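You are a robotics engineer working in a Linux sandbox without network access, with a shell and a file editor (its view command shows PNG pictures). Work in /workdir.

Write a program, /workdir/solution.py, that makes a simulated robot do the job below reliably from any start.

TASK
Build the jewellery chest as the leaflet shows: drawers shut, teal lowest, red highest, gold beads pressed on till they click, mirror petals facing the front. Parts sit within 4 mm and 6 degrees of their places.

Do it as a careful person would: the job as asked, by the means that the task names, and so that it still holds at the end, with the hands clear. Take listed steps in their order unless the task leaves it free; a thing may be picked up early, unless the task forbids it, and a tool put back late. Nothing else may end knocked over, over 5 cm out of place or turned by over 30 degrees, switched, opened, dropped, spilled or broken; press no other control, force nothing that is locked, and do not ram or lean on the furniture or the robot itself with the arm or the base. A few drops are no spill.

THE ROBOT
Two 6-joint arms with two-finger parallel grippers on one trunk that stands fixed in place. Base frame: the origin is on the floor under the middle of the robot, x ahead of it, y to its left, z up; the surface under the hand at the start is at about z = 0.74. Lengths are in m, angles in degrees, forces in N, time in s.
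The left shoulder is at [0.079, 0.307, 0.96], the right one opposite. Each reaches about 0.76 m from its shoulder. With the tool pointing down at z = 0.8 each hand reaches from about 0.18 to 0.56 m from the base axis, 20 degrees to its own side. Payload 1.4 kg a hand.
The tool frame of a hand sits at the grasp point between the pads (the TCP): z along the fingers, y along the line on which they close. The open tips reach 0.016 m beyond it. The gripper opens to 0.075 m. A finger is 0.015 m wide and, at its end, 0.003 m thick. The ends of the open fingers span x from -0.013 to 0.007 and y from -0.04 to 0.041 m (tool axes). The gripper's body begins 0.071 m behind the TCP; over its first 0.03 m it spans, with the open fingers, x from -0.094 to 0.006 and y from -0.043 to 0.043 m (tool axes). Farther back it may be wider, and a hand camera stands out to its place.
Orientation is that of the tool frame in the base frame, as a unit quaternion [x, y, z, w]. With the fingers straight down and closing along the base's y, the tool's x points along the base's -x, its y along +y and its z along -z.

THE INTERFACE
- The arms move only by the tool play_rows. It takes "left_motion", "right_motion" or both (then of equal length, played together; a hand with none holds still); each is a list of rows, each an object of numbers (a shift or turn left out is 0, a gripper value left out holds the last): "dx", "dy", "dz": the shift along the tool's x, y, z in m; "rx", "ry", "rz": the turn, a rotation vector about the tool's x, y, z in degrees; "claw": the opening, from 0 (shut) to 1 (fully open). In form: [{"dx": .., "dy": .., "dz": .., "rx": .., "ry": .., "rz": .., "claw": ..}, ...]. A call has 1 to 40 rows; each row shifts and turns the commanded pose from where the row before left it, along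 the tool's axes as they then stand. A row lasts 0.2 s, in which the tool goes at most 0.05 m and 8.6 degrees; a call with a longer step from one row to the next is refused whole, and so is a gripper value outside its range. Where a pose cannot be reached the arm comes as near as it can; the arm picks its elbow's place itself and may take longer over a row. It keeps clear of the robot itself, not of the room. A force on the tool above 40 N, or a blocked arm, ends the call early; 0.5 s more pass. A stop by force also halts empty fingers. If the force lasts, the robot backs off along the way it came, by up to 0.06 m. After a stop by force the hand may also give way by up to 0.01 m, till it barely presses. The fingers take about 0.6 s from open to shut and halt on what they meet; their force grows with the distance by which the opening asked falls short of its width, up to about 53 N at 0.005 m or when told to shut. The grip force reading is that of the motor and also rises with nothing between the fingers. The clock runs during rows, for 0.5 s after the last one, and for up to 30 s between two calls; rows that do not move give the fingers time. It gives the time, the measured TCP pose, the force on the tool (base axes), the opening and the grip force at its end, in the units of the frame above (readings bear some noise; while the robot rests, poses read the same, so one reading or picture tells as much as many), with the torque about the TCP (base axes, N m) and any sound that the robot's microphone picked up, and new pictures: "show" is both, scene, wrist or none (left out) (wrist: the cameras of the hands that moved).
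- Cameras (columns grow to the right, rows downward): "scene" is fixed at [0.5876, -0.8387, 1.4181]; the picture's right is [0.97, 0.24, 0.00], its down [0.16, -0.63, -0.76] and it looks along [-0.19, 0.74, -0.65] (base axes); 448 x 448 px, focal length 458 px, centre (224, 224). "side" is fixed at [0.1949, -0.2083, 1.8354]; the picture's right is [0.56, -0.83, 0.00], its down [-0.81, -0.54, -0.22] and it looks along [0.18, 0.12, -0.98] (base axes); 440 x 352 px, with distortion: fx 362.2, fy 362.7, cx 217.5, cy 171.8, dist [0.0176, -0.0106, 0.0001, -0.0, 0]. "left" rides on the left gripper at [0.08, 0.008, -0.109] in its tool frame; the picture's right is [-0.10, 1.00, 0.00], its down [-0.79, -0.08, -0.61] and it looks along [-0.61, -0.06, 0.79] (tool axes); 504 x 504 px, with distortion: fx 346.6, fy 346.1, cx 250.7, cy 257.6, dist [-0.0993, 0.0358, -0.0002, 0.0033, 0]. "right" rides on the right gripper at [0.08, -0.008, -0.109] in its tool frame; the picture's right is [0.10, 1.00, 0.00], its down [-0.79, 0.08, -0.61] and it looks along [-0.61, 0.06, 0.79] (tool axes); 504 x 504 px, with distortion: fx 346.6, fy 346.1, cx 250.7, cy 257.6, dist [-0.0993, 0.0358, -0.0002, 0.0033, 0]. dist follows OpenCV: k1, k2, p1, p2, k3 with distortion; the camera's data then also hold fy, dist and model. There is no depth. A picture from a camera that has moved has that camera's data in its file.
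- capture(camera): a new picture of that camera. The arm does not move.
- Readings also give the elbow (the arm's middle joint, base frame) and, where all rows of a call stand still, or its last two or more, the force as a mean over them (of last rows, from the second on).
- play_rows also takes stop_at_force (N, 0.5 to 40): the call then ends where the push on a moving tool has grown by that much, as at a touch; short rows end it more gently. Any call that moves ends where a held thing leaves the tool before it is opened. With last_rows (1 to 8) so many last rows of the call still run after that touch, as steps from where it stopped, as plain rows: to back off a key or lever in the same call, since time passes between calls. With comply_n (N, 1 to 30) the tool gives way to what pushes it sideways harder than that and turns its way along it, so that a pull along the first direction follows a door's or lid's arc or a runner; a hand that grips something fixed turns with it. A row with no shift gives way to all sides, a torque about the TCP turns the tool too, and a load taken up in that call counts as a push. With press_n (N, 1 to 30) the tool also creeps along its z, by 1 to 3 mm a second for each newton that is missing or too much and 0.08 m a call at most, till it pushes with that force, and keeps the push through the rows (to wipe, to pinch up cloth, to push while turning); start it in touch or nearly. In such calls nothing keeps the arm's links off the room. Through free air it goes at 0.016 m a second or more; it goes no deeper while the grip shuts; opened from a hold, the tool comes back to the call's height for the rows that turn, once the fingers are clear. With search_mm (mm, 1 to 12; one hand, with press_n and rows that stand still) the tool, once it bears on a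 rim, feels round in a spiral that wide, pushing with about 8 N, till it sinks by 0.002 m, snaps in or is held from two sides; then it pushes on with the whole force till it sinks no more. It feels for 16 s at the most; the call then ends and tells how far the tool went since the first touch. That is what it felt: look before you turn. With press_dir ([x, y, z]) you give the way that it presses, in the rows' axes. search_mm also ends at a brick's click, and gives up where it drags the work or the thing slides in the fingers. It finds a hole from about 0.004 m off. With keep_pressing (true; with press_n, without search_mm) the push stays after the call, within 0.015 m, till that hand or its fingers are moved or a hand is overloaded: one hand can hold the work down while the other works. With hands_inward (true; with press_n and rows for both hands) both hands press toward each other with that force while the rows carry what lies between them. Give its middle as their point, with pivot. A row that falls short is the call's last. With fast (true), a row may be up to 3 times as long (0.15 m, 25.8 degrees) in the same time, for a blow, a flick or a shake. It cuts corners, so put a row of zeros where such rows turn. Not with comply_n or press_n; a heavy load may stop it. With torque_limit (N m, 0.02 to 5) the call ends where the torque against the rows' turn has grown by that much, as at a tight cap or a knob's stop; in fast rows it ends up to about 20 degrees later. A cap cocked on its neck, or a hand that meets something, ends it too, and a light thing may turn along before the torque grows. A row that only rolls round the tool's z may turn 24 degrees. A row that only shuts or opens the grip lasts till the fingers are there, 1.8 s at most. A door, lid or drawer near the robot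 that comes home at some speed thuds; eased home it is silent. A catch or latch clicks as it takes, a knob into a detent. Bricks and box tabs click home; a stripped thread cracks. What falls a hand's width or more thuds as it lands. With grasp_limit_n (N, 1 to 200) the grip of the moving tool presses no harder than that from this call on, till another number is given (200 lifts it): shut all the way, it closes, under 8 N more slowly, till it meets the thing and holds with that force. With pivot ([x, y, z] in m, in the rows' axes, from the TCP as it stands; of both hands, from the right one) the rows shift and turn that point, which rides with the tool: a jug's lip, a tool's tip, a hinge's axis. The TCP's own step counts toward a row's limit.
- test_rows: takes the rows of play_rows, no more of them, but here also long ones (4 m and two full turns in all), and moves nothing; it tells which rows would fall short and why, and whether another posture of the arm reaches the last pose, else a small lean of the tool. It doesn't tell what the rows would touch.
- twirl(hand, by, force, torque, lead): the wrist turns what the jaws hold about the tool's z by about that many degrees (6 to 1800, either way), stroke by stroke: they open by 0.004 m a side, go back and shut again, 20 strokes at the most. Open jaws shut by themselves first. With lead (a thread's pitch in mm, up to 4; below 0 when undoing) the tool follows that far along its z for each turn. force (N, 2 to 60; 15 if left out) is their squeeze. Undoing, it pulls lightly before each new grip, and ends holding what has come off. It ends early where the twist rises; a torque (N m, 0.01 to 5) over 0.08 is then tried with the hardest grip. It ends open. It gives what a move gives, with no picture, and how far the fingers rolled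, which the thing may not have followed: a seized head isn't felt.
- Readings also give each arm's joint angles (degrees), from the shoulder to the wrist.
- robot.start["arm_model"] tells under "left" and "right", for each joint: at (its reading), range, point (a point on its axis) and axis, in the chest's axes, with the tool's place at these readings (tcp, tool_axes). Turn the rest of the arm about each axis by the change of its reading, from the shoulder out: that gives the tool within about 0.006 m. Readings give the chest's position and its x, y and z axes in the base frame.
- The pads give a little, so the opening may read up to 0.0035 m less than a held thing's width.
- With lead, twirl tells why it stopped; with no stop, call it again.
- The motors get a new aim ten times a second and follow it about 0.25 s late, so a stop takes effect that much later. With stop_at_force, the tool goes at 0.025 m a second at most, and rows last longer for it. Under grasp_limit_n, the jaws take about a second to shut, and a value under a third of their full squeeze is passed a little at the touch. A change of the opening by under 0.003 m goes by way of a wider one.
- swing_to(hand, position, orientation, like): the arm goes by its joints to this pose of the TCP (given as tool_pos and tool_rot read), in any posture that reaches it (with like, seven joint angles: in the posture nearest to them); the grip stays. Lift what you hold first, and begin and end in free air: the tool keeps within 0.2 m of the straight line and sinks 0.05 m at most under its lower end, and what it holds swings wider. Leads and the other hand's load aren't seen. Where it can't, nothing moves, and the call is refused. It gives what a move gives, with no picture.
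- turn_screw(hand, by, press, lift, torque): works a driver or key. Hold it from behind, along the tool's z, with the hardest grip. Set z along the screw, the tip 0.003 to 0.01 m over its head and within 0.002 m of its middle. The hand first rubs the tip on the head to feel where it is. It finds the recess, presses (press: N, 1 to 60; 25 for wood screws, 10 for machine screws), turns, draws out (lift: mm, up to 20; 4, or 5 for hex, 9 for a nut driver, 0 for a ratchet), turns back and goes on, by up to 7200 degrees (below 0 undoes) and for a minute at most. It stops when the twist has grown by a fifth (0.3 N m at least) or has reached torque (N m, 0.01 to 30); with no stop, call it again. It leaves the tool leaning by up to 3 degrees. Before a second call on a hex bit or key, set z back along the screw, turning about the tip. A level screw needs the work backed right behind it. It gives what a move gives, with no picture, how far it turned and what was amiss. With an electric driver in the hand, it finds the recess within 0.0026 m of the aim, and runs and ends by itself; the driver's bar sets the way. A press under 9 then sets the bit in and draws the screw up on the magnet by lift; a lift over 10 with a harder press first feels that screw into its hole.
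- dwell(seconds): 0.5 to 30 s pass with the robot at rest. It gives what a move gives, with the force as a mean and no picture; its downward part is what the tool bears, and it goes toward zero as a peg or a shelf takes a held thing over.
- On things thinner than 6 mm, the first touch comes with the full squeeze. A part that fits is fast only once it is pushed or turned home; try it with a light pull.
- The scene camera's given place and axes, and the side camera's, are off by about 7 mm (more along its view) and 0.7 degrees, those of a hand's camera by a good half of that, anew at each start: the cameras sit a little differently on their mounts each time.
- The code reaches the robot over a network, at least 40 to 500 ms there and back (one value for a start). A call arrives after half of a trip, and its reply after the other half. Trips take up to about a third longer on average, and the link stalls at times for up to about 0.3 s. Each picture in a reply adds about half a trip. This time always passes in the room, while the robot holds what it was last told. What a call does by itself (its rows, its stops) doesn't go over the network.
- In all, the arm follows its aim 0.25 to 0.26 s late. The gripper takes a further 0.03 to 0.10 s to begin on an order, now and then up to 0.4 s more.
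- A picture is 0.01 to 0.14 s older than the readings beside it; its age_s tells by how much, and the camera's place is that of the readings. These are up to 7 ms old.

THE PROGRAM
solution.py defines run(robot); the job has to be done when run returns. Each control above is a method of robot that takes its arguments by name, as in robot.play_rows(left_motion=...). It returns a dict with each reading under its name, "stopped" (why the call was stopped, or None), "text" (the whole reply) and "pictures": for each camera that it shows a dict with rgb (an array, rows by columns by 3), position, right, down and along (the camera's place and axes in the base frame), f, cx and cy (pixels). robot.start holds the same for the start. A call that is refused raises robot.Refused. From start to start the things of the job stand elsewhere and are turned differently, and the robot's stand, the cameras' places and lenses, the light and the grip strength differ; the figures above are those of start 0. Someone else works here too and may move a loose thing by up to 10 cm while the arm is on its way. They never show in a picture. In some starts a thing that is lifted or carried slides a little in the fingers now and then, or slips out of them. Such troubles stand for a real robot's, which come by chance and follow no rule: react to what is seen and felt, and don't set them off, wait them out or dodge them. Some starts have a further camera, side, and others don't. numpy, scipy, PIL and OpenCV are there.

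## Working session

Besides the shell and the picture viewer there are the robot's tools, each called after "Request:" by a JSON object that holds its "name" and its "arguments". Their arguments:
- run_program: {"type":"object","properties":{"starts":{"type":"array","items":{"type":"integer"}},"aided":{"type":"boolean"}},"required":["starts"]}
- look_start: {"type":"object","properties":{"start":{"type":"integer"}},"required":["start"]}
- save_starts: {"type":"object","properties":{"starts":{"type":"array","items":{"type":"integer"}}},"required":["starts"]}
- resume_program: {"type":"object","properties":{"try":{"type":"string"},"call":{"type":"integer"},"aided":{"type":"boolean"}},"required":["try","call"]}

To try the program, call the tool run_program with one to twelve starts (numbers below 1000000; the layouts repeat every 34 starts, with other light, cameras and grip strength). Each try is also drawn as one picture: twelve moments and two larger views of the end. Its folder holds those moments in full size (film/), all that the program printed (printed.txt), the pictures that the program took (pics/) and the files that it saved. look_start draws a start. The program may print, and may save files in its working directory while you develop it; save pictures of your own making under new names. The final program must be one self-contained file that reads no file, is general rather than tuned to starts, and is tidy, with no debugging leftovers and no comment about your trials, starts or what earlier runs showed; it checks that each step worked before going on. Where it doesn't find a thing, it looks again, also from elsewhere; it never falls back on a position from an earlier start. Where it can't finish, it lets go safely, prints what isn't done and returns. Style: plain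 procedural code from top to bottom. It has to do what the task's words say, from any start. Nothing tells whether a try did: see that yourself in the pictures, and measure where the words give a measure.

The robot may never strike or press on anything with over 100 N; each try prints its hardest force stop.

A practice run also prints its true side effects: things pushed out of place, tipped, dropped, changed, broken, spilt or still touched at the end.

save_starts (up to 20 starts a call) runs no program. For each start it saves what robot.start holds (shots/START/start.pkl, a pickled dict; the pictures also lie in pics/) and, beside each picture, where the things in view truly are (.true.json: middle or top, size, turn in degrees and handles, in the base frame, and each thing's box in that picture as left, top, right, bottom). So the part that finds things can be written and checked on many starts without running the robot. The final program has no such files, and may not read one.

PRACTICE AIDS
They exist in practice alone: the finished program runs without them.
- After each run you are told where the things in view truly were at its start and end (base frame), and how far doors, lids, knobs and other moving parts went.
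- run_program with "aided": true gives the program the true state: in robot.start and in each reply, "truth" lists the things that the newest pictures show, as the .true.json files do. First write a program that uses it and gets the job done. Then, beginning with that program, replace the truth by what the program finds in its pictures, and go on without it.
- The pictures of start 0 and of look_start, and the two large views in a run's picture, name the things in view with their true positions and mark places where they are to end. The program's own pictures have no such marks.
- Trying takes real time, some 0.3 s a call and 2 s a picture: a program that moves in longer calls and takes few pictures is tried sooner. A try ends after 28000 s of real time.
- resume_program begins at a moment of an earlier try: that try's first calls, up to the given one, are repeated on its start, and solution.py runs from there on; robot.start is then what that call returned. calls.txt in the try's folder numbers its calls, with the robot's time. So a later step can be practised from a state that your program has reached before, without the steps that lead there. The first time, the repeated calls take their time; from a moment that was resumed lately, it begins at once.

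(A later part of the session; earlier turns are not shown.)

```bash
cd /workdir && cat src/f_move.py src/g_look.py src/h_fit.py
```

```text
# ---------------------------------------------------------------- the state of the work

def new_world(robot):
    """A part's pose is in the work frame, or in the tool frame of the hand that holds it.

    A part that is "known" is kept clear of; it is "sure" once it has been seen there."""
    world = {"robot": robot, "chance": np.random.default_rng(0), "snapped": False, "watcher": None,
             "arms": {hand: new_arm(robot.start, hand) for hand in HANDS},
             "parts": {name: {"kind": kind, "shape": SHAPES[kind], "pose": part_pose(place, yaw), "holder": None,
                              "known": name in LAYOUT, "sure": name in ("jig", "plinth"), "fallen": False, "tried": []}
                       for name, (kind, place, yaw) in {**LAYOUT, **STREWN}.items()}}
    note(world, robot.start)
    for arm in world["arms"].values():
        arm.update(aim=arm["q"], stray=True, bias=np.zeros(6), local=np.eye(4), board=pose((500, 0, 748)))
    return world


def note(world, reply):
    world["reply"] = reply
    on, off = (reply.get("text", "").rfind(sound) for sound in ("snap", "pop"))
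    if on != off:
        world["snapped"] = on > off
    for hand, arm in world["arms"].items():
        arm["q"], arm["gap"] = joints_for(arm["foot"], read_pose(reply, hand)), 1000 * reply[hand + "_finger_gap"]
    return reply


def tool_at(arm, q=None):
    """The tool's true pose in the work frame at joint angles as read, by default the present ones."""
    q = arm["q"] if q is None else q
    return forward(arm["local"] @ true_base(arm), q + bend_of(arm, q))[0]


def joints_to(arm, T):
    """The joint readings at which the tool truly is at T."""
    q = joints_for(arm["local"] @ true_base(arm), T)
    return q - bend_of(arm, q - bend_of(arm, q))


def joint_margin(arm, q):
    """Degrees to the nearest joint limit, by the readings or truly, or to a wrist too near the first axis."""
    margins = [np.minimum(each - LIMITS[:, 0], LIMITS[:, 1] - each).min(-1) for each in (q, q + bend_of(arm, q))]
    return np.min(margins + [(reach_of(q) - 110) / 5], 0)


def pose_of(world, name):
    part = world["parts"][name]
    return part["pose"] if part["holder"] is None else tool_at(world["arms"][part["holder"]]) @ part["pose"]


def held_by(world, hand):
    return [name for name, part in world["parts"].items() if part["holder"] == hand]


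def part_bodies(world, but=()):
    return [(part["shape"], pose_of(world, name)) for name, part in world["parts"].items() if part["known"] and name not in but]


def between_arms(world):
    return np.mean([true_base(arm)[:3, 3] for arm in world["arms"].values()], 0)


def obstacles(world, but=()):
    return [(TABLE, np.eye(4)), (TRUNK, pose(between_arms(world)))] + part_bodies(world, but)


def hand_bodies(T, gap):
    return [(PALM, T)] + [(FINGERS[side], T @ pose(Y * side * gap / 2)) for side in (-1, 1)] + [(MOUNT, T)]


def arm_bodies(arm, q=None, gap=None, as_read=False):
    q = arm["q"] if q is None else q
    tool, links = forward(arm["foot"], q) if as_read else forward(arm["local"] @ true_base(arm), q + bend_of(arm, q))
    return hand_bodies(tool, arm["gap"] if gap is None else gap) + [(FOREARM, links[..., 2, :, :]), (WRIST, links[..., 3, :, :])]


def skin_of(bodies, stride=1):
    return np.concatenate([apply(T, shape["skin"][::stride]) for shape, T in bodies], -2)


def guarded(arm, q, enough, stride):
    """How far these postures are from where the robot's own guard, going by the readings, keeps the hand off its trunk."""
    tool, trunk = forward(arm["foot"], q)[0], [(TRUNK, pose(arm["foot"][:3, 3] * (1, 0, 1)))]
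    return np.min([clearance(apply(tool, shape["skin"][::2 * stride]), trunk, enough + margin).min(-1) - margin
                   for shape, margin in ((PALM, 18), (MOUNT, 8))], 0)


def room(arm, q, gap, bodies, load=(), enough=30, stride=1):
    """How clear of the bodies the arm and its load stay, for each of these postures; a stride makes it a quick guess."""
    own = arm_bodies(arm, q, gap)
    tool, corners = own[0][1], np.vstack([apply(T, shape["corners"]) for shape, T in bodies])[::stride]
    spare = [clearance(skin_of(own + [(shape, tool @ T) for shape, T in load], stride), bodies, enough).min(-1),
             clearance(apply(inverse(tool), corners), hand_bodies(np.eye(4), gap) + list(load), enough).min(-1)]
    return np.min(spare + [guarded(arm, q, enough, stride) for shape, _ in bodies if shape is TRUNK], 0)


def leeway(arm, q, other, other_q, enough=30, stride=1):
    """How far these postures are from where the robot's own guard, going by the readings, parts the arms."""
    own, others = arm_bodies(arm, q, as_read=True), arm_bodies(other, other_q, as_read=True)
    return np.minimum(clearance(skin_of(own, stride), others[4:], enough + 15).min(-1),
                      clearance(skin_of(own[4:], stride), others[:3], enough + 15).min(-1)) - 15


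def free_room(world, hand, q, gap, **fineness):
    """How clear of everything, the other arm included, this arm and what it holds stay."""
    arm, other, held = world["arms"][hand], world["arms"][OTHER[hand]], held_by(world, hand)
    load = [(world["parts"][name]["shape"], world["parts"][name]["pose"]) for name in held]
    return np.min([room(arm, q, gap, obstacles(world, held) + arm_bodies(other), load, **fineness),
                   leeway(arm, q, other, other["q"], **fineness), reach_of(q) - 100], 0)


# ---------------------------------------------------------------- moving

# By this much each joint's command has to lead before the joint follows.  An arm's "aim" is its
# command in joint angles, and its "bias" the lead that it needs besides, against its weight.
FRICTION = np.array([0.2, 0.5, 0.6, 0.6, 0.4, 0.4])


def paced(arm, corners, speed):
    """Joint angles row by row along a path in joint space, easing in and out; speed in mm a row, for all legs or for each."""
    dense = np.vstack([np.linspace(a, b, 12, endpoint=False) for a, b in zip(corners[:-1], corners[1:])] + [corners[-1]])
    poses = forward(arm["foot"], dense)[0]
    steps = difference(poses[1:], poses[:-1])
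    spans = np.maximum(length(steps[:, :3]), 5.5 * length(steps[:, 3:])).reshape(-1, 12)
    rows = np.r_[0, np.cumsum(spans / np.reshape(speed, (-1, 1)) + 1e-9)]
    count = int(np.ceil(rows[-1])) + (2 if rows[-1] > 2 else 0)
    shares = np.cumsum(np.minimum(np.minimum(np.arange(count), np.arange(count)[::-1]) + 1, 3))
    return np.stack([np.interp(shares / shares[-1] * rows[-1], rows, column) for column in dense.T], 1)


def play(world, hand, aims, claw=None, **options):
    """Commands these joint angles, one a row.  Tells whether all rows were played."""
    arm = world["arms"][hand]
    for first in range(0, len(aims), 40):
        chunk = np.array(aims[first:first + 40])
        poses = forward(arm["foot"], np.vstack([arm["aim"], chunk]))[0]
        rows = [dict(zip(("dx", "dy", "dz", "rx", "ry", "rz"), map(float, np.r_[step[:3, 3] / 1000, turn_of(step)])))
                for step in inverse(poses[:-1]) @ poses[1:]]
        if claw is not None:
            rows[0]["claw"] = float(np.clip(claw / 75, 0, 1))
        try:
            reply = note(world, world["robot"].play_rows(**{hand + "_motion": rows}, **options))
        except world["robot"].Refused:
            return False
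        if reply["stopped"] or "short by" in reply["text"]:
            arm["aim"], arm["stray"] = arm["q"] + (0 if "measured one" in reply["text"] else arm["bias"]), True
            return False
        arm["aim"] = chunk[-1]
    return True


def set_claw(world, hand, gap):
    play(world, hand, [world["arms"][hand]["aim"]] * 3, gap)


def resync(world, hand):
    """Sets the commanded pose anew to where the hand is; for free air only."""
    arm = world["arms"][hand]
    T = forward(arm["foot"], arm["q"])[0]
    try:
        reply = world["robot"].swing_to(hand=hand, position=(T[:3, 3] / 1000).tolist(), like=world["reply"][hand + "_joint angles"],
                                        orientation=Rotation.from_matrix(T[:3, :3]).as_quat().tolist())
    except world["robot"].Refused:
        return
    arm["aim"], arm["stray"] = arm["q"], False
    note(world, reply)


def glide(world, hand, T, speed=10):
    """Moves the tool straight to T, leading each joint by its friction."""
    arm = world["arms"][hand]
    way = joints_to(arm, nudged(tool_at(arm), np.linspace(0, 1, 7)[:, None] * difference(T, tool_at(arm))))
    lead = arm["bias"] + FRICTION * np.clip(np.diff(way, axis=0) / 0.02, -1, 1)
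    return play(world, hand, paced(arm, np.vstack([arm["aim"], way[0] + lead[0], way[1:] + lead]), speed))


def stroke(world, hand, T, way, back, beyond=0.0):
    """Draws back from T and comes forward along the way, so that each joint stops from a known side."""
    arm = world["arms"][hand]
    start, end = joints_to(arm, shifted(T, np.outer([-back, beyond], way)))
    lead = FRICTION * np.where(end - start > -0.02, 1, -1)
    drawn = paced(arm, np.array([arm["aim"], start + arm["bias"] - 1.8 * lead]), 14)
    forth = np.linspace(start, end, 2 + int((back + beyond) / 6)) + arm["bias"] + lead
    return play(world, hand, np.vstack([drawn, drawn[-1], forth]))


def arrive(world, hand, T, way, back, within):
    """Strokes up to T until the tool stops that near it, learning the arm's bias meanwhile.  Backs off if blocked."""
    arm = world["arms"][hand]
    bias = arm["bias"]
    for gain, blocked in ((1.0, 15), (0.7, 7), (0.6, 6), (0.5, 6), (0.5, 6)):
        if not stroke(world, hand, T, way, back):
            return False
        miss = difference(tool_at(arm), T)
        if length(miss[:3]) > blocked:
            arm["bias"] = 0.7 * bias
            glide(world, hand, shifted(tool_at(arm), -back * way))
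            return False
        close = length(miss[:3]) < within and length(miss[3:]) < 0.8
        arm["bias"] = arm["bias"] + (0.5 if close else gain) * np.clip(joints_to(arm, T) - arm["q"], -2, 2)
        if close:
            break
    return length(miss[:3]) < 2 * within + 1


def within_limits(q):
    return np.clip(q, LIMITS[:, 0] + 5, LIMITS[:, 1] - 5)


def way_out(world, hand, q, gap):
    """Postures that lead from this one, in short steps, away from what is near."""
    arm, way, spare = world["arms"][hand], [q], free_room(world, hand, q[None], gap, enough=70, stride=2)[0]
    while spare < 55 and len(way) < 8:
        shifts = max(20, 0.8 * spare) * unit(world["chance"].normal(size=(30, 3)) + 0.3 * Z)
        tried = within_limits(joints_to(arm, shifted(tool_at(arm, way[-1]), shifts)))
        found = free_room(world, hand, tried, gap, enough=70, stride=3)
        best = np.argmax(found + 0.15 * shifts[:, 2])
        if found[best] < spare - 3:
            break
        way, spare = way + [tried[best]], found[best]
    return np.array(way)


def detour(world, hand, ends, gap):
    """Corners of a way between two postures that keeps well clear of things."""
    out, back = (way_out(world, hand, q, gap) for q in ends)
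    sizes = np.linspace(0, 40, 36)
    swerves = sizes[:, None] * (world["chance"].normal(size=(36, 6)) * (0.3, 0.5, 0.6, 0.6, 0.3, 0.3) + (0, -0.8, 0.2, 0.4, 0, 0))
    middles = within_limits(np.linspace(out[-1], back[-1], 6)[[1, 4], None] + swerves)
    ways = np.vstack([np.linspace(out[-1], middles[0], 6)[1:], np.linspace(*middles, 10)[1:-1], np.linspace(middles[1], back[-1], 6)[:-1]])
    best = np.argmax(free_room(world, hand, ways, gap, enough=55, stride=7).min(0) - sizes / 3)
    return np.vstack([out, middles[:, best], back[::-1]])


def travel(world, hand, goal, claw=None):
    """Takes the arm through free air to these joint angles, the more slowly the nearer it comes to things."""
    arm = world["arms"][hand]
    gap, ends = max(arm["gap"], claw or 0), np.array([arm["q"], goal])
    for wanted, growth in ((45, 0.3), (30, 0.15), (25, 0.1), (18, 0.05), (12, 0.03), (10, 0.02), (8, 0.01), (8, 0.01)):
        way = np.vstack([ends[0], paced(arm, ends if wanted > 40 else detour(world, hand, ends, gap), 14)])
        spare = free_room(world, hand, way, gap, enough=75, stride=2)
        from_ends = length(tool_at(arm, way)[:, None, :3, 3] - tool_at(arm, ends)[:, :3, 3])
        at_ends = spare[[0, -1]] - np.clip(0.35 * spare[[0, -1]], 1.5, 6)
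        if (spare > np.minimum(wanted, (at_ends + growth * from_ends).min(1))).all():
            break
    else:
        return False
    if arm["stray"] and spare[0] > 15:
        resync(world, hand)
    arm["local"] = np.eye(4)
    speed = np.clip(ndimage.minimum_filter1d(spare, 3)[1:] / 1.7 - 2, 6, 42)
    rows = paced(arm, np.vstack([arm["aim"], way[1:] + arm["bias"]]), speed)
    return play(world, hand, np.vstack([rows, rows[-1]]), claw)


def park(world, hand):
    rest = np.array([20 if hand == "left" else -20, -15, 0, 75, 0, 0.0])
    return np.abs(world["arms"][hand]["q"] - rest).max() < 4 or travel(world, hand, rest)


def make_way(world, hand, postures):
    """Parks the other arm unless it is well out of this one's way to the postures."""
    arm, other = world["arms"][hand], world["arms"][OTHER[hand]]
    way = np.vstack([np.linspace(arm["q"], postures[0], 9), postures])
    load = [(world["parts"][name]["shape"], world["parts"][name]["pose"]) for name in held_by(world, hand)]
    spare = np.minimum(room(arm, way, 75, arm_bodies(other), load, 50, 2), leeway(arm, way, other, other["q"], 50, 2))
    return (spare[:3].min() > spare[0] - 3 and spare[3:].min() > 45) or park(world, OTHER[hand])


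# ---------------------------------------------------------------- looking

LOCAL_DOUBT = np.diag([0.8, 0.8, 0.5, 0.1, 0.1, 0.15]) ** 2


def add_tones(world, view, ground):
    """How like each of the kit's colours each pixel is, judged against the colour of the board."""
    if ground is not None:
        world[view["camera"] + " ground"] = ground
    tone = view["log"] - world.get(view["camera"] + " ground", np.median(view["log"], (0, 1))).astype(np.float32)
    light, warm, green = tone.mean(2), tone[..., 0] - tone[..., 2], tone[..., 1] - tone[..., ::2].mean(2)
    plain = ramp(np.abs(green - 0.03), 0.17, 0.11)
    card, grey = plain * ramp(warm, 0.28, 0.42), plain * ramp(light + 2.5 * warm, 0.12, 0.32) * ramp(warm, 0.42, 0.28)
    mottle = cv2.medianBlur(np.abs(light - cv2.GaussianBlur(light, (0, 0), 2)), 5)
    view["like"] = {"card": card, "marble": grey, "faced": card + grey,
                    "mirror": np.maximum(grey, plain * ramp(warm, 0.42, 0.28) * ramp(cv2.blur(mottle, (7, 7)), 0.025, 0.045)),
                    "white": ramp(light, 0.15, 0.4) * ramp(warm, 0.5, 0.35),
                    "gold": ramp(warm, 0.65, 0.82) * ramp(green, 0.08, 0.17),
                    "teal": ramp(green - warm, 0.18, 0.32) * ramp(green, 0.05, 0.11),
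                    "purple": ramp(green, -0.09, -0.18) * ramp(warm, 0.35, 0.2),
                    "red": ramp(green, -0.1, -0.2) * ramp(warm, 0.25, 0.4)}


def ramp(values, low, high):
    return np.clip((values - low) / (high - low), 0, 1)
< truncated lines 297-300 >
... where the bodies show."""
    image = np.zeros(view["rgb"].shape[:2], np.float32)
    for shape, T in bodies:
        for piece in shape["pieces"]:
            corners = apply(T, piece)
            if ((corners - view["pose"][:3, 3]) @ view["pose"][:3, 2]).min() > 5:
                outline = cv2.convexHull(np.rint(8 * pixels_of(view, corners).clip(-3000, 3000)).astype(np.int32))
                cv2.fillConvexPoly(image, outline, 1, shift=3)
    return image


def on_board(view, pixels, margin):
    """Where these pixels' rays meet the plane of the board, and whether that is on the board."""
    rays, eye = rays_of(view, pixels) @ view["pose"][:3, :3].T, view["pose"][:3, 3]
    spots = eye + rays * eye[2] / np.maximum(-rays[:, 2:], 0.01)
    return spots, (np.abs(spots[:, :2] - (-48, 0)) - margin < (155, 405)).all(1)


def whole_squares(view, spread):
    """The shift of the camera by whole squares that puts the plinth and its jig where they show."""
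    white, wood = view["like"]["white"], view["like"]["card"]
    plinth, jig = (SHAPES[name]["faces"][SHAPES[name]["faces"][:, 1, 2] > 0.9, 0] for name in ("plinth", "jig"))
    around = np.array([[x, y, 0] for x in range(-95, 100, 6) for y in range(-100, 101, 6) if abs(x + 3) > 78 or abs(y) > 80], float)
    reach = np.arange(-np.ceil(3 * spread / GRID), np.ceil(3 * spread / GRID) + 1) * GRID
    shifts = np.array([[x, y, 0] for x in reach for y in reach])
    free = 1 - silhouette(view, view["hand"])
    scores = np.zeros(len(shifts))
    for points, image in ((plinth, white), (jig[np.abs(jig[:, 1]) < 80], wood), (around, 1 - np.maximum(white, wood))):
        pixels = pixels_of(view, points - shifts[:, None])
        seen = in_picture(view, pixels) * sample(free, pixels)
        scores += (seen * (2 * sample(image, pixels) - 1)).mean(1)
    second, best = np.argsort(scores)[-2:]
    return shifts[best] if scores[best] > 0.8 and scores[best] > scores[second] + 0.3 else None


def place_view(world, view, T):
    """Takes T for the camera's pose, and with that for the pose of its hand."""
    arm = world["arms"][view["camera"]]
    arm["local"] = T @ inverse(true_camera(arm, arm["q"])[0])
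    view.update(pose=T, hand=hand_bodies(tool_at(arm), arm["gap"])[:3])


def screens_in(world, view, but=()):
    return view["hand"] + arm_bodies(world["arms"][OTHER[view["camera"]]]) + part_bodies(world, but)


def look(world, hand):
    """A picture from this hand, placed by the board's grid; what that shows corrects the arm's model."""
    arm = world["arms"][hand]
    view = new_view(world["robot"].capture(camera=hand)["pictures"][hand])
    camera, A = true_camera(arm, arm["q"])
    view.update(camera=hand, placed=False, doubt=A @ arm["doubt"] @ A.T + LOCAL_DOUBT)
    place_view(world, view, arm["local"] @ camera)
    spread = np.sqrt(np.diag(view["doubt"]))
    pixels, normals = pale_lines(view)
    spots, keep = on_board(view, pixels, 2 * spread[:2])
    keep[keep] = ~hidden(spots[keep], view["pose"][:3, 3], screens_in(world, view) if spread[:2].max() < 10 else view["hand"], 1.0)
    pixels, normals = pixels[keep], normals[keep]
    found = grid_fit(view, pixels, normals, view["pose"], (max(2, spread[2]), max(0.4, spread[3:].max())))
    add_tones(world, view, np.median(sample(view["log"], pixels + 3.5 * normals), 0) if found else None)
    if found and spread[:2].max() > 4:
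        place_view(world, view, found[0])
        shift = whole_squares(view, spread[:2].max())
        found = None if shift is None else (shifted(found[0], shift), found[1])
        place_view(world, view, camera)
    if found:
        seen, weight = found[0], found[1] / 4 + 1e-6 * np.eye(6)
        view["miss"] = miss = difference(seen, camera)
        if miss @ np.linalg.solve(np.linalg.inv(weight) + view["doubt"], miss) < 120:
            arm["sightings"].append((arm["q"], seen, np.linalg.inv(np.linalg.inv(weight) + LOCAL_DOUBT)))
            learn_errors(arm)
            view.update(placed=True, doubt=np.linalg.inv(weight + np.linalg.inv(view["doubt"])))
            place_view(world, view, nudged(camera, view["doubt"] @ weight @ miss))
    return view


def viewpoint(world, hand, targets, heading=None, steep=55, distance=190, but=(), wanted=22, athwart=np.zeros(3), along=None):
    """Joint angles from which this hand's camera sees each group of points, as nearly as wished.

    It may be wished to look athwart one direction and along another, either way."""
    arm, targets = world["arms"][hand], np.array(targets, float, ndmin=3)
    middle, base = targets.mean((0, 1)), true_base(arm)[:3, 3]
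    natural = np.degrees(np.arctan2(middle[1] - base[1], middle[0] - base[0]))
    azimuth, elevation, far, aside, above = world["chance"].uniform((-110, 0, 0, -25, 0), (110, 88, 0.8, 25, 26), (6000, 5)).T
    azimuth, towards = natural + azimuth, (turn((natural + azimuth)[:, None] * Z) @ turn(elevation[:, None] * Y))[..., 0]
    tools = pose(R=turn((azimuth + aside)[:, None] * Z) @ turn((elevation - above - 52)[:, None] * Y) @ tool_pose((0, 0, 0))[:3, :3])
    eyes = middle - distance * np.exp(far)[:, None] * towards
    tools = shifted(tools, eyes - (tools @ arm["camera"])[:, :3, 3])
    q, seen = joints_to(arm, tools), apply(inverse(tools @ arm["camera"])[:, None], targets)
    across, down = np.moveaxis(seen[..., :2] / seen[..., 2:], -1, 0)
    in_view = (np.abs(across) < np.where(down < -0.13, 0.68, 0.24)) & (down > -0.68) & (down < 0.4)
    cost = (abs(azimuth - (natural if heading is None else heading)) / 40 + abs(elevation - steep) / 25 + 4 * far + abs(above - 14) / 30
            + 6 * (towards @ athwart) ** 2 + np.maximum(12 - joint_margin(arm, q), 0) / 8)
    if along is not None:
        cost += 8 * np.maximum(0.7 - np.abs(towards @ along), 0)
    least = cost + 10 * (1 - in_view.mean(2)).sum(1)
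    usable = np.nonzero(joint_margin(arm, q) > 2)[0]
    usable, screens = usable[np.argsort(least[usable])][:3000], part_bodies(world, but) + arm_bodies(world["arms"][OTHER[hand]])
    best = np.inf, None
    for batch in np.split(usable, range(100, len(usable), 100)):
        if len(batch) == 0 or least[batch[0]] > best[0] - 3 * len(targets):
            break
        for i in batch[free_room(world, hand, q[batch], 75, enough=wanted + 5, stride=7) > wanted + 2][:30]:
            shows = in_view[i] & ~hidden(targets.reshape(-1, 3), eyes[i], screens, -0.5).reshape(in_view[i].shape)
            total = cost[i] + 10 * (1 - shows.mean(1)).sum()
            if total < best[0] and free_room(world, hand, q[[i]], 75)[0] > wanted:
                best = total, q[i]
    return best[1]


def outline_near(world, names, spot):
    """Some points on these parts' edges, mostly near the spot."""
    points = np.vstack([apply(pose_of(world, name), world["parts"][name]["shape"]["edges"][:, 0]) for name in names])
    near = np.exp(-length(points - spot) / 30)
    return world["chance"].choice(points, 30, p=near / near.sum())


def look_at(world, hand, targets, **wishes):
    goal = viewpoint(world, hand, targets, **wishes)
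    return look(world, hand) if goal is not None and travel(world, hand, goal, claw=75) else None


# ---------------------------------------------------------------- fitting shapes to pictures

# A pose's score is the share of its edges on contrast, plus this much for the right colours
# next to them, less this much for each squared standard deviation from where it was expected.
COLOUR_WEIGHT, DOUBT_WEIGHT = 0.5, 0.005


def strength(change):
    """The size of a change in the logarithms of red, green and blue; that of hue counts more."""
    light = change.mean(-1)
    return np.sqrt(light ** 2 + 3 * ((change - light[..., None]) ** 2).sum(-1))


def edge_evidence(view, shape, T, pivot, screens, steps):
    """For each point on the shape's visible edges: how a nudge about the pivot moves it across the
    edge, and at the given steps (pixels) across, the picture's contrast and how well the colours next to it fit."""
    eye, edges = view["pose"][:3, 3], shape["edges"] @ T[:3, :3].T
    points = edges[:, 0] + T[:3, 3]
    facing = (edges[:, 2:] * unit(eye - points)[:, None]).sum(2) > 0.02
    use = (facing[:, 0] != facing[:, 1]) | (facing.all(1) & ((edges[:, 2] * edges[:, 3]).sum(1) < 0.65))
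    use &= in_picture(view, pixels_of(view, points), 5) & ((points - eye) @ view["pose"][:3, 2] > 25)
    use[use] = ~(hidden(points[use], eye, [(shape, T)], -0.2) | hidden(points[use], eye, screens, 1.2))
    points, edges, facing, colours = points[use], edges[use], facing[use], shape["edge colours"][use]
    pixels = pixels_of(view, points)
    slopes = np.stack([pixels_of(view, points + 0.1 * axis) - pixels for axis in (X, Y, Z)], 2) / 0.1
    along = (slopes @ edges[:, 1, :, None])[..., 0]
    long_enough = length(along) > 0.25 * np.abs(slopes).max((1, 2))
    along = unit(along + 1e-9)
    across = along[:, ::-1] * [-1, 1]
    by_shift = (across[:, None] @ slopes)[:, 0]
    A = np.c_[by_shift, np.radians(cross(points - pivot, by_shift))]
    line = pixels[:, None] + steps[:, None] * across[:, None]
    tones = np.array([[sample(view["log"], line + (a * across + b * along)[:, None]) for b in (-2, 0, 2)] for a in (-0.7, 0.7)])
    contrast = np.maximum(strength((tones[1] - tones[0]).mean(0)) - 0.25 * strength((tones[:, 2] - tones[:, 0]).mean(0)), 0)
    fitting = np.zeros_like(contrast)
    for k in (0, 1):
        inward = (unit(cross(cross(edges[:, 3 - k], edges[:, 2 + k]), edges[:, 2 + k])) * by_shift).sum(1)
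        inside, outside = (line + (offset[:, None] * across)[:, None] for offset in (np.clip(2 * inward, -2, 2), -2 * np.sign(inward)))
        for colour in set(colours[:, k]) & set(view.get("like", ())):
            rows = (colours[:, k] == colour) & facing[:, k]
            within, beyond = (sample(view["like"][colour], spots[rows]) for spots in (inside, outside))
            fitting[rows] += np.where(facing[rows, 1 - k, None], within / 2, within - beyond / 2)
    return A[long_enough], contrast[long_enough], fitting[long_enough], pixels[long_enough]


def crests(contrast):
    """Contrast scaled to 0 .. 1 where it peaks across the edge, 0 elsewhere."""
    return (contrast >= ndimage.maximum_filter1d(contrast, 5, axis=1)) * contrast ** 2 / (contrast ** 2 + 0.05 ** 2)


def shares_of(A, doubt):
    """Weights of the edge points: more for those that alone tell of some nudge."""
    pull = (A @ np.linalg.solve(np.eye(6) + doubt @ A.T @ A * 5 / len(A), doubt) * A).sum(1)
    pull = 1 + np.minimum(pull / pull.mean(), 6)
    return pull / pull.sum()


def rough_steps(A, contrast, fitting, steps, doubt, offset, width):
    """Distinct nudges with high scores, the best first, by a random search that narrows from `width` pixels to one.

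    The offset is the nudge already made."""
    chance, peaks, shares = np.random.default_rng(0), crests(contrast), shares_of(A, doubt)
    values, vectors = np.linalg.eigh(doubt)
    root, pitch = vectors * np.sqrt(np.maximum(values, 1e-9)), steps[1] - steps[0]
    A, centre, best = A @ root, np.linalg.solve(root, offset), np.zeros((1, 6))
    for blur in np.geomspace(width, 1, 2 + int(2.3 * np.log(width))):
        span, pull = 1.5 * blur / pitch, A * np.sqrt(shares)[:, None]
        kernel = -(np.arange(-int(span), int(span) + 1) / (span + 0.1)) ** 2
        table = ndimage.grey_dilation(peaks, structure=kernel[None], mode="nearest") + COLOUR_WEIGHT * fitting
        spread = np.linalg.cholesky(np.linalg.inv(np.eye(6) + pull.T @ pull / (1.2 * blur) ** 2))
        if blur == width and not offset.any():
            spread = 1.2 * np.eye(6)
        tried = np.vstack([best, best[chance.integers(len(best), size=1500)] + chance.normal(size=(1500, 6)) @ spread.T])
        index = np.clip(((tried @ A.T - steps[0]) / pitch + 0.5).astype(int), 0, len(steps) - 1)
        scores = table[np.arange(len(A)), index] @ shares - DOUBT_WEIGHT * ((tried + centre) ** 2).sum(1)
        tried, best = tried[np.argsort(-scores)[:300]], []
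        while len(tried) and len(best) < 30:
            best.append(tried[0])
            tried = tried[length((tried - tried[0]) @ pull.T) > (blur / 2 if blur > 1.01 else 2)]
        best = np.array(best)
    return best @ root.T


def settle(evidence, guess, T, doubt, views):
    """From a rough pose to the nearest good one: its score, the pose, and the share of its edges that show."""
    wide, near = np.arange(-14, 14, 0.7), np.arange(-4, 4.1, 0.5)
    for width in (None, 2, 1.5, 1.2):
        A, contrast, fitting = evidence(T, near if width else wide)
        if len(A) < 12:
            return -np.inf, guess, 0.0
        if width is None:
            T = nudged(T, rough_steps(A, contrast, fitting, wide, doubt, difference(T, guess), 2.3)[0])
            continue
        peaks, rows = crests(contrast), np.arange(len(A))
        index = (peaks * np.sqrt(contrast) * np.exp(-0.5 * (near / width) ** 2))[:, 1:-1].argmax(1) + 1
        before, peak, after = (contrast[rows, index + k] for k in (-1, 0, 1))
        miss = near[index] + 0.5 * np.clip(0.5 * (after - before) / np.maximum(2 * peak - before - after, 1e-6), -1, 1)
        step, offset, peaks = np.zeros(6), difference(T, guess), peaks[rows, index]
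        for _ in range(3):
            trust = peaks / (1 + ((miss - A @ step) / (0.5 * width)) ** 2) ** 2 * min(1, 20 * views / len(A)) / 0.5 ** 2
            H = A.T @ (A * trust[:, None])
            step = np.linalg.solve(np.eye(6) + doubt @ H, doubt @ (A.T @ (trust * miss) + H @ offset)) - offset
        T = nudged(T, step)
    shares, miss, offset = shares_of(A, doubt), miss - A @ step, difference(T, guess)
    score = shares @ (peaks * np.maximum(1 - (miss / 2) ** 2, 0) + COLOUR_WEIGHT * fitting[:, len(near) // 2])
    return score - DOUBT_WEIGHT * offset @ np.linalg.pinv(doubt) @ offset, T, shares @ ((np.abs(miss) < 1.2) & (peaks > 0.3))


def fit_bodies(sights, bodies, doubt):
    """Moves the (shape, pose) bodies as one, within the doubt about the first, till their edges meet the pictures'.

    sights are (view, screening bodies) pairs.  Gives the first body's pose, and the share of the edges that show there."""
    def evidence(T, steps):
        moved = [(shape, T @ inverse(guess) @ each) for shape, each in bodies]
        found = [edge_evidence(view, *body, T[:3, 3], screens + moved[:i] + moved[i + 1:], steps)
                 for view, screens in sights for i, body in enumerate(moved)]
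        return [np.vstack(column) for column in zip(*found)][:3]

    guess = bodies[0][1]
    A = evidence(guess, np.zeros(1))[0]
    if len(A) < 12:
        return guess, 0.0
    spread = np.sqrt((A @ doubt * A).sum(1))
    reach = np.clip(4 + 3 * spread.max(), 6, 80)
    steps = np.arange(-reach, reach, 0.7)
    rough = rough_steps(*evidence(guess, steps), steps, doubt, np.zeros(6), max(1.5, 0.45 * spread.mean()))
    return max((settle(evidence, guess, nudged(guess, step), doubt, len(sights)) for step in rough[:3]), key=lambda each: each[0])[1:]
```

```bash
cd /workdir && cat src/i_find.py src/j_survey.py src/k_plan.py
```

```text
# ---------------------------------------------------------------- finding parts

def spread_doubt(part, shift, height, tilt, spin):
    """A doubt about a part's pose; a bead's turn hardly shows, so it is left alone unless the bead may lie on its side."""
    turns = np.array([tilt, tilt, spin]) * ((0, 0, 3 * part["fallen"]) if part["kind"] == "bead" else 1)
    return np.diag(np.r_[shift, shift, height, turns] ** 2)


def resting_poses(shape):
    """The poses in which a shape lies steadily on the board, the upright one first."""
    if shape is SHAPES["bead"]:
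        return [pose(Z * height, turn(Y * tilt)) for height, tilt in ((7.5, 0), (8.8, 90), (7.5, 180))]
    hull, centre, poses = ConvexHull(shape["corners"]), shape["faces"][:, 0].mean(0), []
    for plane in np.unique(hull.equations.round(3) + 0.0, axis=0):
        down, height = unit(plane[:3]), -(plane[:3] @ centre + plane[3])
        R = Rotation.align_vectors([-Z], [down])[0].as_matrix()
        corners = (shape["corners"] - centre) @ R.T
        footing = corners[corners[:, 2] < 1 - height, :2]
        if -ConvexHull(footing, qhull_options="QJ").equations[:, 2].max() > 0.3 * height:
            if all(T[2, :3] @ R[2] < 0.995 for T in poses):
                poses.append(pose(Z * height - R @ centre, R))
    return sorted(poses, key=lambda T: -T[2, 2])


def colour_match(view, shape, poses, free):
    """For each pose: how well the faces' colours show in the picture's free parts, and how much of them is in view."""
    eyes = apply(inverse(poses), view["pose"][None, :3, 3])
    scores, shares, areas = [], [], []
    for colour in np.unique(shape["face colours"]):
        faces = shape["faces"][shape["face colours"] == colour]
        count, faces = len(faces), faces[np.random.default_rng(0).permutation(len(faces))[:90]]
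        facing = np.maximum((unit(eyes - faces[:, 0]) * faces[:, 1]).sum(2), 0) + 1e-6
        if len(poses) == 1:
            facing = facing * ~hidden(faces[:, 0] + 0.3 * faces[:, 1], eyes[0, 0], [(shape, np.eye(4))], 0) + 1e-6
        pixels = pixels_of(view, apply(poses, faces[:, 0]))
        seen = facing * in_picture(view, pixels) * sample(free, pixels)
        scores.append(((seen * sample(view["like"][colour], pixels)).sum(1) + 0.2 * (facing - seen).sum(1)) / facing.sum(1))
        shares.append(seen.sum(1) / facing.sum(1))
        areas.append(np.sqrt(count * facing.mean(1)))
    weights = np.array(areas) / np.sum(areas, 0)
    return np.prod((np.array(scores) + 0.002) ** weights, 0), (weights * shares).sum(0)


def search(world, view, name, middle):
    """Distinct poses on the board, around the middle, at which the part's colours show; the best few."""
    part, chance = world["parts"][name], np.random.default_rng(0)
    shape = part["shape"]
    free, size = 1 - silhouette(view, screens_in(world, view, [name])), length(shape["high"] - shape["low"])
    # The table around the board has the colour of card.
    rows, columns = np.nonzero(view["like"]["card"] > 0.3)
    free[rows, columns] *= on_board(view, np.c_[columns, rows], -3)[1]
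    step, yaws = min(size / 6, 14), np.arange(0, 360, 20 if size > 40 else 360)
    x, y, yaw = (each.ravel() for each in np.meshgrid(*[middle[k] + np.arange(-150, 151, step) for k in (0, 1)], yaws))
    places = np.c_[x, y, 0 * x, 0 * x, 0 * x, yaw]
    places = places[(x > -250) & (x < 115) & in_picture(view, pixels_of(view, places[:, :3]), -1.2 * size / 2)]
    found, rests = [], resting_poses(shape)[:None if part["fallen"] else 1]
    for rest in rests[:1 if part["kind"] == "bead" else None] if len(places) else []:
        rough = colour_match(view, shape, nudged(np.eye(4), places) @ rest, free)[0]
        for _ in range(4):
            best = places[[rough.argmax()]]
            rough[(length(places[:, :2] - best[0, :2]) < size / 2) & (np.cos(np.radians(places[:, 5] - best[0, 5])) > 0.5)] = 0
            for spread in (1, 0.5, 0.25):
                noise = spread * chance.normal(size=(300, 6)) * (step / 2, step / 2, 0, 0, 0, 10)
                tried = np.vstack([best, best[chance.integers(len(best), size=300)] + noise])
                scores = colour_match(view, shape, nudged(np.eye(4), tried) @ rest, free)[0]
                best = tried[np.argsort(-scores)[:8]]
            found.append((scores.max(), nudged(np.eye(4), best[0]) @ rest))
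    found = [T for score, T in sorted(found, key=lambda each: -each[0])[:8] if score > 0.4]
    if found and part["kind"] == "bead" and part["fallen"]:
        # Colour does not tell how a bead lies.
        return [part_pose(found[0][:3, 3] * (1, 1, 0), yaw) @ rest for rest in rests for yaw in range(0, 360, 360 if rest[2, 0] ** 2 < 0.5 else 45)]
    return found


def refit(world, view, name, doubt, T=None):
    """Fits a free part to the view.  Gives its pose, how well its edges and colours bear that out, and the share of it in view."""
    part, screens = world["parts"][name], screens_in(world, view, [name])
    T, support = fit_bodies([(view, screens)], [(part["shape"], part["pose"] if T is None else T)], doubt)
    colour, share = np.ravel(colour_match(view, part["shape"], T[None], 1 - silhouette(view, screens)))
    off_colour = share > 0.15 and colour - 0.2 * (1 - share) < 0.28 * share
    return T, support - off_colour * (0.3 if part["kind"] == "bead" else 0.15), share


def recognise(world, view, name, middle):
    """Looks in the view for a part, where it is taken to be and around the middle.  Tells whether it showed.

    A part that turns up only partly in view is not yet sure.  One that has fallen may lie anyhow, and lean on things."""
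    part, found = world["parts"][name], [(0, None, False)]
    if part["known"]:
        T, support, share = refit(world, view, name, spread_doubt(part, 2.5, 1, 1.5, 2))
        found = [(support, T, share > 0.4 or not part["fallen"])]
    doubt = spread_doubt(part, 4, 1.5, 5 if part["fallen"] else 2.5, 5)
    for guess in search(world, view, name, middle) if middle is not None and (found[0][0] < 0.75 or part["fallen"]) else []:
        T, support, share = refit(world, view, name, doubt, guess)
        found.append((support - 0.05 - max(0.5 - share, 0), T, share > 0.8))
    support, T, sure = max(found, key=lambda each: each[0])
    if support > 0.55:
        part.update(pose=T, known=True, sure=sure)
    return support > 0.55


def find(world, name):
    """Looks for a part where it was last, then ever farther around, from changing sides.  Notes what else shows."""
    part = world["parts"][name]
    middle = (part["shape"]["low"] + part["shape"]["high"]) / 2
    last = apply(part["pose"], middle)
    spots = sorted((np.array([x, y, 10.0]) for x in (-140, 20) for y in range(-420, 421, 140)), key=lambda spot: length(spot - last))
    glimpsed = False
    for count, spot in enumerate([last, last] + spots):
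        spot = apply(part["pose"], middle) if glimpsed else spot
        targets = outline_near(world, [name], spot) if glimpsed else spot + box((-50, 0, 50), (-50, 0, 50), (0,))
        nearer = min(HANDS, key=lambda hand: length(true_base(world["arms"][hand])[:3, 3] - spot))
        for hand in (nearer, OTHER[nearer])[::-1 if count == 1 and not glimpsed else 1]:
            view = park(world, OTHER[hand]) and look_at(world, hand, targets, steep=60, distance=250, but=[name])
            if view:
                break
        part["fallen"] |= count > 4 and not glimpsed
        glimpsed = view and recognise(world, view, name, spot)
        if glimpsed and part["sure"]:
            for other, each in world["parts"].items():
                place = each["pose"][:3, 3]
                if not (each["sure"] or each["holder"]) and in_picture(view, pixels_of(view, place), 40):
                    recognise(world, view, other, None if each["known"] else place)
            return True
    part["known"] = False
    return False


# ---------------------------------------------------------------- getting one's bearings

def measure_seat(arm, picture):
    """Where the camera sits on the hand, from the open fingertips in its picture."""
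    tips = new_shape([piece for side in (-1, 1) for piece in finger_pieces(side, arm["gap"])[:2]], step=1.5)
    tips.update({key: tips[key][tips["edges"][:, 0, 2] > -20] for key in ("edges", "edge colours")})
    view = dict(new_view(picture), pose=arm["camera"])
    T, support = fit_bodies([(view, [])], [(tips, np.eye(4))], np.diag([4.0, 4, 4, 0, 0, 0]) ** 2)
    if support > 0.45:
        arm["usual"][SEAT][:3] = arm["error"][SEAT][:3] = -T[:3, 3]
        arm["spread"][SEAT][:3] = 0.3


def survey(world):
    """Finds the board with each hand's camera, and takes a first measure of each arm's errors."""
    for hand in HANDS:
        measure_seat(world["arms"][hand], world["robot"].start["pictures"][hand])
        resync(world, hand)
    for hand in ("right", "left"):
        arm, other, side = world["arms"][hand], world["arms"][OTHER[hand]], 1 if hand == "left" else -1
        park(world, OTHER[hand])
        for x, y in ((0, 0), (0, 120 * side), (-60, -100 * side), (60, 0), (-60, 220 * side)):
            if not arm["sightings"]:
                look_at(world, hand, (x, y, 22), steep=55, distance=330)
        if not arm["sightings"]:
            return False
        if not other["sightings"]:
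            for k in (12, 13, 17):
                other["usual"][k] = other["error"][k] = arm["error"][k]
            other["spread"][12:14] = 20
            other["doubt"] = np.diag(other["spread"] ** 2)
        look_at(world, hand, (0, 0, 22), heading=-70 * side, steep=55, distance=230)
        look_at(world, hand, (0, 0, 22), heading=0, steep=40, distance=220)
    return True


# ---------------------------------------------------------------- choosing grasps

BACK_OFF = pose(-Z * 45)
HOVER = 22
# The hand as a few balls, (x, z, radius) in the tool frame, for a first guess at whether two hands fit.
HAND_BALLS = np.array([(0, 9, 8), (-6, -5, 14), (-15, -25, 23), (-28, -48, 34), (-66, -68, 40), (-20, -72, 40),
                       (-44, -125, 42), (-44, -185, 48), (45, -118, 16), (90, -115, 24)], float)


def pinches_of(kind):
    """Places to pinch a part: point, closing axis, width, the spot (x, z) of the pads that meets the point, cost."""
    if kind in ("side", "back"):
        spots = [(0, 95, 0), (-24, 95, 0.5), (24, 95, 0.5), (-24, 52, 0.5), (24, 52, 0.5), (-24, 14, 1), (24, 14, 1), (0, 12, 1)]
        return ([((x, 0, z), Y, 5, (0.5, 0), cost) for x, z, cost in spots] + [((0, 0, 112), X, 29, (x, 8), 25) for x in (4.5, 5.5, 6.5)]
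                + [((0, 0, -7), X, 29, (1.5, depth), 60) for depth in (11, 15.2)])
    if kind == "top":
        rim = [(-35, -30), (-35, 0), (-35, 30), (-20, -43), (-20, 43)]
        return ([((18, y, 17), X, 18, (0.5, depth), abs(y) / 40) for y in (-30, 0, 30) for depth in (11, 13)]
                + [((x, y, 5.5), Z, 11, (0.5, 2), 1 + abs(y) / 40) for x, y in rim])
    if kind == "bead":
        return [((0, 0, 0), Y, 17.5, (x, 12.3), abs(x - 0.5) / 3) for x in (-2.2, 0.5, 3.3)]
    if kind in ("tall", "short"):
        height = SHAPES[kind]["high"][2]
        spots = [(0, 0, 1.5), (0, 0.45, 0), (0, 0.7, 0.5), (0, 0.82, 1.5), (-0.15, 0.5, 1), (0.15, 0.5, 1)]
        return ([((x * height, 0, z * height), Y, 5.5, (0.5, 7), cost) for x, z, cost in spots]
                + [((0, 0, z * height), X, width * height, (0.5, depth), cost)
                   for z, width, depth, cost in ((0.29, 0.617, 8, 5), (0.52, 0.585, 8, 6), (0.29, 0.617, 15.2, 60))])
    peg = [((-10, 0, 16.5), turn(roll * X) @ Y, 6, (x, 11.5), abs(roll) / 30) for roll in (-60, -30, 0, 30, 60) for x in (-4.5, 5.5)]
    return peg + [((x, side * 38.5, z), Y, 3, (0.5, 10), 4) for side in (-1, 1) for x, z in ((18, 24), (21, 29))]


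def grasps_for(world, kind):
    """Tool poses on a part, with their widths and costs: its pinches at every angle that it leaves free."""
    if kind + " grasps" not in world:
        grasps, from_above = [], kind in ("bead", "teal", "purple", "red")
        for point, axis, width, (x, z), cost in pinches_of(kind):
            for y in (axis, -axis):
                for along in turn(np.arange(0, 360, 7.5 if from_above else 15)[:, None] * axis) @ (Y if axis[0] else X):
                    G = pose(point, np.c_[cross(y, along), y, along]) @ pose((-x, 0, -z))
                    hands = hand_bodies(G, width + 5) + [finger for shift in (2.5 * (width < 4) * X, -12 * Z)
                                                         for finger in hand_bodies(G @ pose(shift), width + 26)[1:3]]
                    if (along[2] < -0.35 or not from_above) and distance_to(SHAPES[kind], skin_of(hands)).min() > 0.8:
                        grasps.append((G, width, cost))
        world[kind + " grasps"] = [np.array(column, float) for column in zip(*grasps)]
    return world[kind + " grasps"]


def spins_of(kind):
    """The turns that leave a part as it is."""
    return pose(R=turn(np.arange(0, 360, {"bead": 15, "back": 180}.get(kind, 360))[:, None] * Z))


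def posture_cost(arm, q):
    margin = joint_margin(arm, q).min(0)
    return np.where(margin > 1.5, np.maximum(14 - margin, 0) / 4, np.inf)


def crowding(spare):
    """The cost of having so little room."""
    return np.where(spare > 1.5, np.maximum(7 - spare, 0) ** 2 / 2, np.inf)


def opening_at(arm, q, width, bodies):
    """How wide the fingers are best opened around a part of this width in these postures, and the room left then."""
    spare = [room(arm, q, width + extra, bodies).min() for extra in (22, 14, 8)]
    best = np.argmax(np.minimum(spare, (6, 4.5, 3)) + (0.2, 0.1, 0))
    return width + (22, 14, 8)[best], spare[best]


def meeting(world, name, giver, held, taken, widths):
    """Joint angles for the giver at which the part can change from the one grasp to the other."""
    one, two, chance, count = world["arms"][giver], world["arms"][OTHER[giver]], world["chance"], 1500
    yaw = chance.uniform(-30, 110, count) * (1 if giver == "right" else -1)
    R = (turn(yaw[:, None] * Z) @ turn(chance.uniform(0, 110, (count, 1)) * -Y) @ tool_pose((0, 0, 0))[:3, :3]
         @ turn(chance.uniform(-115, 115, (count, 1)) * Z))
    giving = pose(between_arms(world) + chance.uniform((230, -90, -70), (390, 90, 60), (count, 3)), R)
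    taking = giving @ inverse(held) @ taken
    q, p = (joints_to(arm, np.stack([T, T @ BACK_OFF])) for arm, T in ((one, giving), (two, taking)))
    cost = posture_cost(one, q) + posture_cost(two, p) + length(q[0] - one["q"]) / 100 + np.abs(p[0, :, 5]) / 100
    cost += np.maximum(np.abs(p[1, :, 0]) - 60, 0) / 10 + np.maximum(-190 - giving[:, 0, 3], 0) / 30
    cost[joint_margin(two, p).min(0) < 8] = np.inf
    bodies, load = obstacles(world, [name]), [(world["parts"][name]["shape"], inverse(held))]
    for i in [i for i in np.argsort(cost)[:25] if cost[i] < 6]:
        if min(room(two, p[:, i], widths[1] + 26, arm_bodies(one, q[0, i], widths[0])).min(),
               room(one, q[:, i], widths[0] + 22, arm_bodies(two, p[0, i], widths[1])).min()) < 7:
            return None
        if min(leeway(two, p[:, i], one, q[0, i]).min(), room(one, q[:, i], widths[0] + 22, bodies, load).min() - 15,
               room(two, p[:, i], widths[1] + 26, bodies).min() - 15) > 10:
            return q[0, i]
    return None


def cheapest_chain(starts, swaps, ends):
    """The (hand, grasp) steps, with up to three changes of hand, that cost least in all."""
    best = np.inf, None
    for hand in HANDS:
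        value, came = starts[hand], []
        for _ in range(4):
            total = value + ends[hand]
            if total.min() < best[0]:
                chain = [(hand, total.argmin())]
                for origin in came[::-1]:
                    chain.insert(0, (OTHER[chain[0][0]], origin[chain[0][1]]))
                best = total.min(), chain
            through = value[:, None] + swaps[hand]
            value, came, hand = through.min(0), came + [through.argmin(0)], OTHER[hand]
    return best[1]


def plan(world, name, job):
    """How the part gets from where it is to the goal: a list of steps, each with a hand and its grasp.

    The first step has the part's pose to pick it at, later ones a meeting, the last one the goal as turned."""
    part, arms, way = world["parts"][name], world["arms"], job["way"]
    goal = shifted(job["goal"], -job["short"] * way)
    (grasps, widths, costs), spins, bodies = grasps_for(world, part["kind"]), spins_of(part["kind"]), obstacles(world, [name])
    if part["holder"]:
        grasps = np.concatenate([grasps, inverse(part["pose"])[None]])
        widths, costs = np.r_[widths, arms[part["holder"]]["gap"]], np.r_[costs, 0]
    poses = {"pick": pose_of(world, name) @ spins, "put": goal @ spins}
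    lever = length(cross(grasps[:, :3, 3] - part["shape"]["faces"][:, 0].mean(0), way @ goal[:3, :3]))
    joints, cost, guessed, costs = {}, {}, {}, {hand: costs / 2 for hand in HANDS}
    for step in part["tried"]:
        costs[step["hand"]] += 2 * np.exp(-length(difference(grasps, step["grasp"]) / np.repeat((12, 25), 3)) ** 2)
    miss = (job["goal"] - poses["pick"][0])[:3, 3]
    out = (miss @ way - job["entry"] - 12) * way if length(cross(miss, way)) < 12 and miss @ way < job["entry"] + 5 else 32 * Z
    outside = (job["short"] - job["entry"]) * way
    for end, clear in (("pick", [out]), ("put", [outside - 14 * way, outside + job["aside"] - (HOVER + 3) * way])):
        T = poses[end][:, None] @ grasps
        outline = np.array([np.vstack([apply(P, shape["corners"]) for shape, P in hand_bodies(np.eye(4), width + 8)]) for width in widths])
        guessed[end] = crowding(clearance(apply(T, outline), bodies, 8).min(-1))
        for hand in HANDS:
            joints[end, hand] = joints_to(arms[hand], np.stack([T @ BACK_OFF, T] + [shifted(T, shift) for shift in clear]))
            cost[end, hand] = guessed[end] + posture_cost(arms[hand], joints[end, hand]) + costs[hand]
            cost[end, hand] += (1 + T[..., 2, 2]) / 2 + (lever / 20 if end == "put" else 0)
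            if end == "pick" and part["holder"]:
                cost[end, hand] = np.where((np.arange(len(grasps)) == len(grasps) - 1) & (hand == part["holder"]), 0, np.inf)[None]
    balls = apply(grasps, HAND_BALLS[:, :2] @ [X, Z]).astype(np.float32)
    apart = np.min([length(balls[:, None, k] - balls[None, :, m]) - HAND_BALLS[k, 2] - HAND_BALLS[m, 2]
                    for k in range(len(HAND_BALLS)) for m in range(len(HAND_BALLS))], 0)
    swaps = {hand: np.where(apart > 6, 4 + np.maximum(30 - apart, 0) / 10 + costs[OTHER[hand]], np.inf) for hand in HANDS}
    checked = {}
    for _ in range(600):
        chain = cheapest_chain({hand: cost["pick", hand].min(0) for hand in HANDS}, swaps, {hand: cost["put", hand].min(0) for hand in HANDS})
        if chain is None:
            break
        steps = [{"hand": hand, "grasp": grasps[i], "width": widths[i], "out": out} for hand, i in chain]
        for end, k in (("put", -1), ("pick", 0))[:1 if part["holder"] else 2]:
            hand, i = chain[k]
            spin = cost[end, hand][:, i].argmin()
            if (end, hand, spin, i) not in checked:
                q = joints[end, hand][:, spin, i]
                opening, spare = opening_at(arms[hand], q[:2], widths[i], bodies)
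                spare = min(spare, room(arms[hand], q[1:], widths[i], bodies).min())
                cost[end, hand][spin, i] += max(crowding(spare) - guessed[end][spin, i], 0) + (widths[i] + 22 - opening) / 7
                checked[end, hand, spin, i] = True
                break
            steps[k][end] = poses[end][spin]
        else:
            for step, (hand, i), (_, j) in zip(steps[1:], chain, chain[1:]):
                if (hand, i, j) not in checked:
                    checked[hand, i, j] = meeting(world, name, hand, grasps[i], grasps[j], widths[[i, j]])
                step["meeting"] = checked[hand, i, j]
                if step["meeting"] is None:
                    swaps[hand][i, j] = np.inf
                    break
            else:
                return steps
    return None
```

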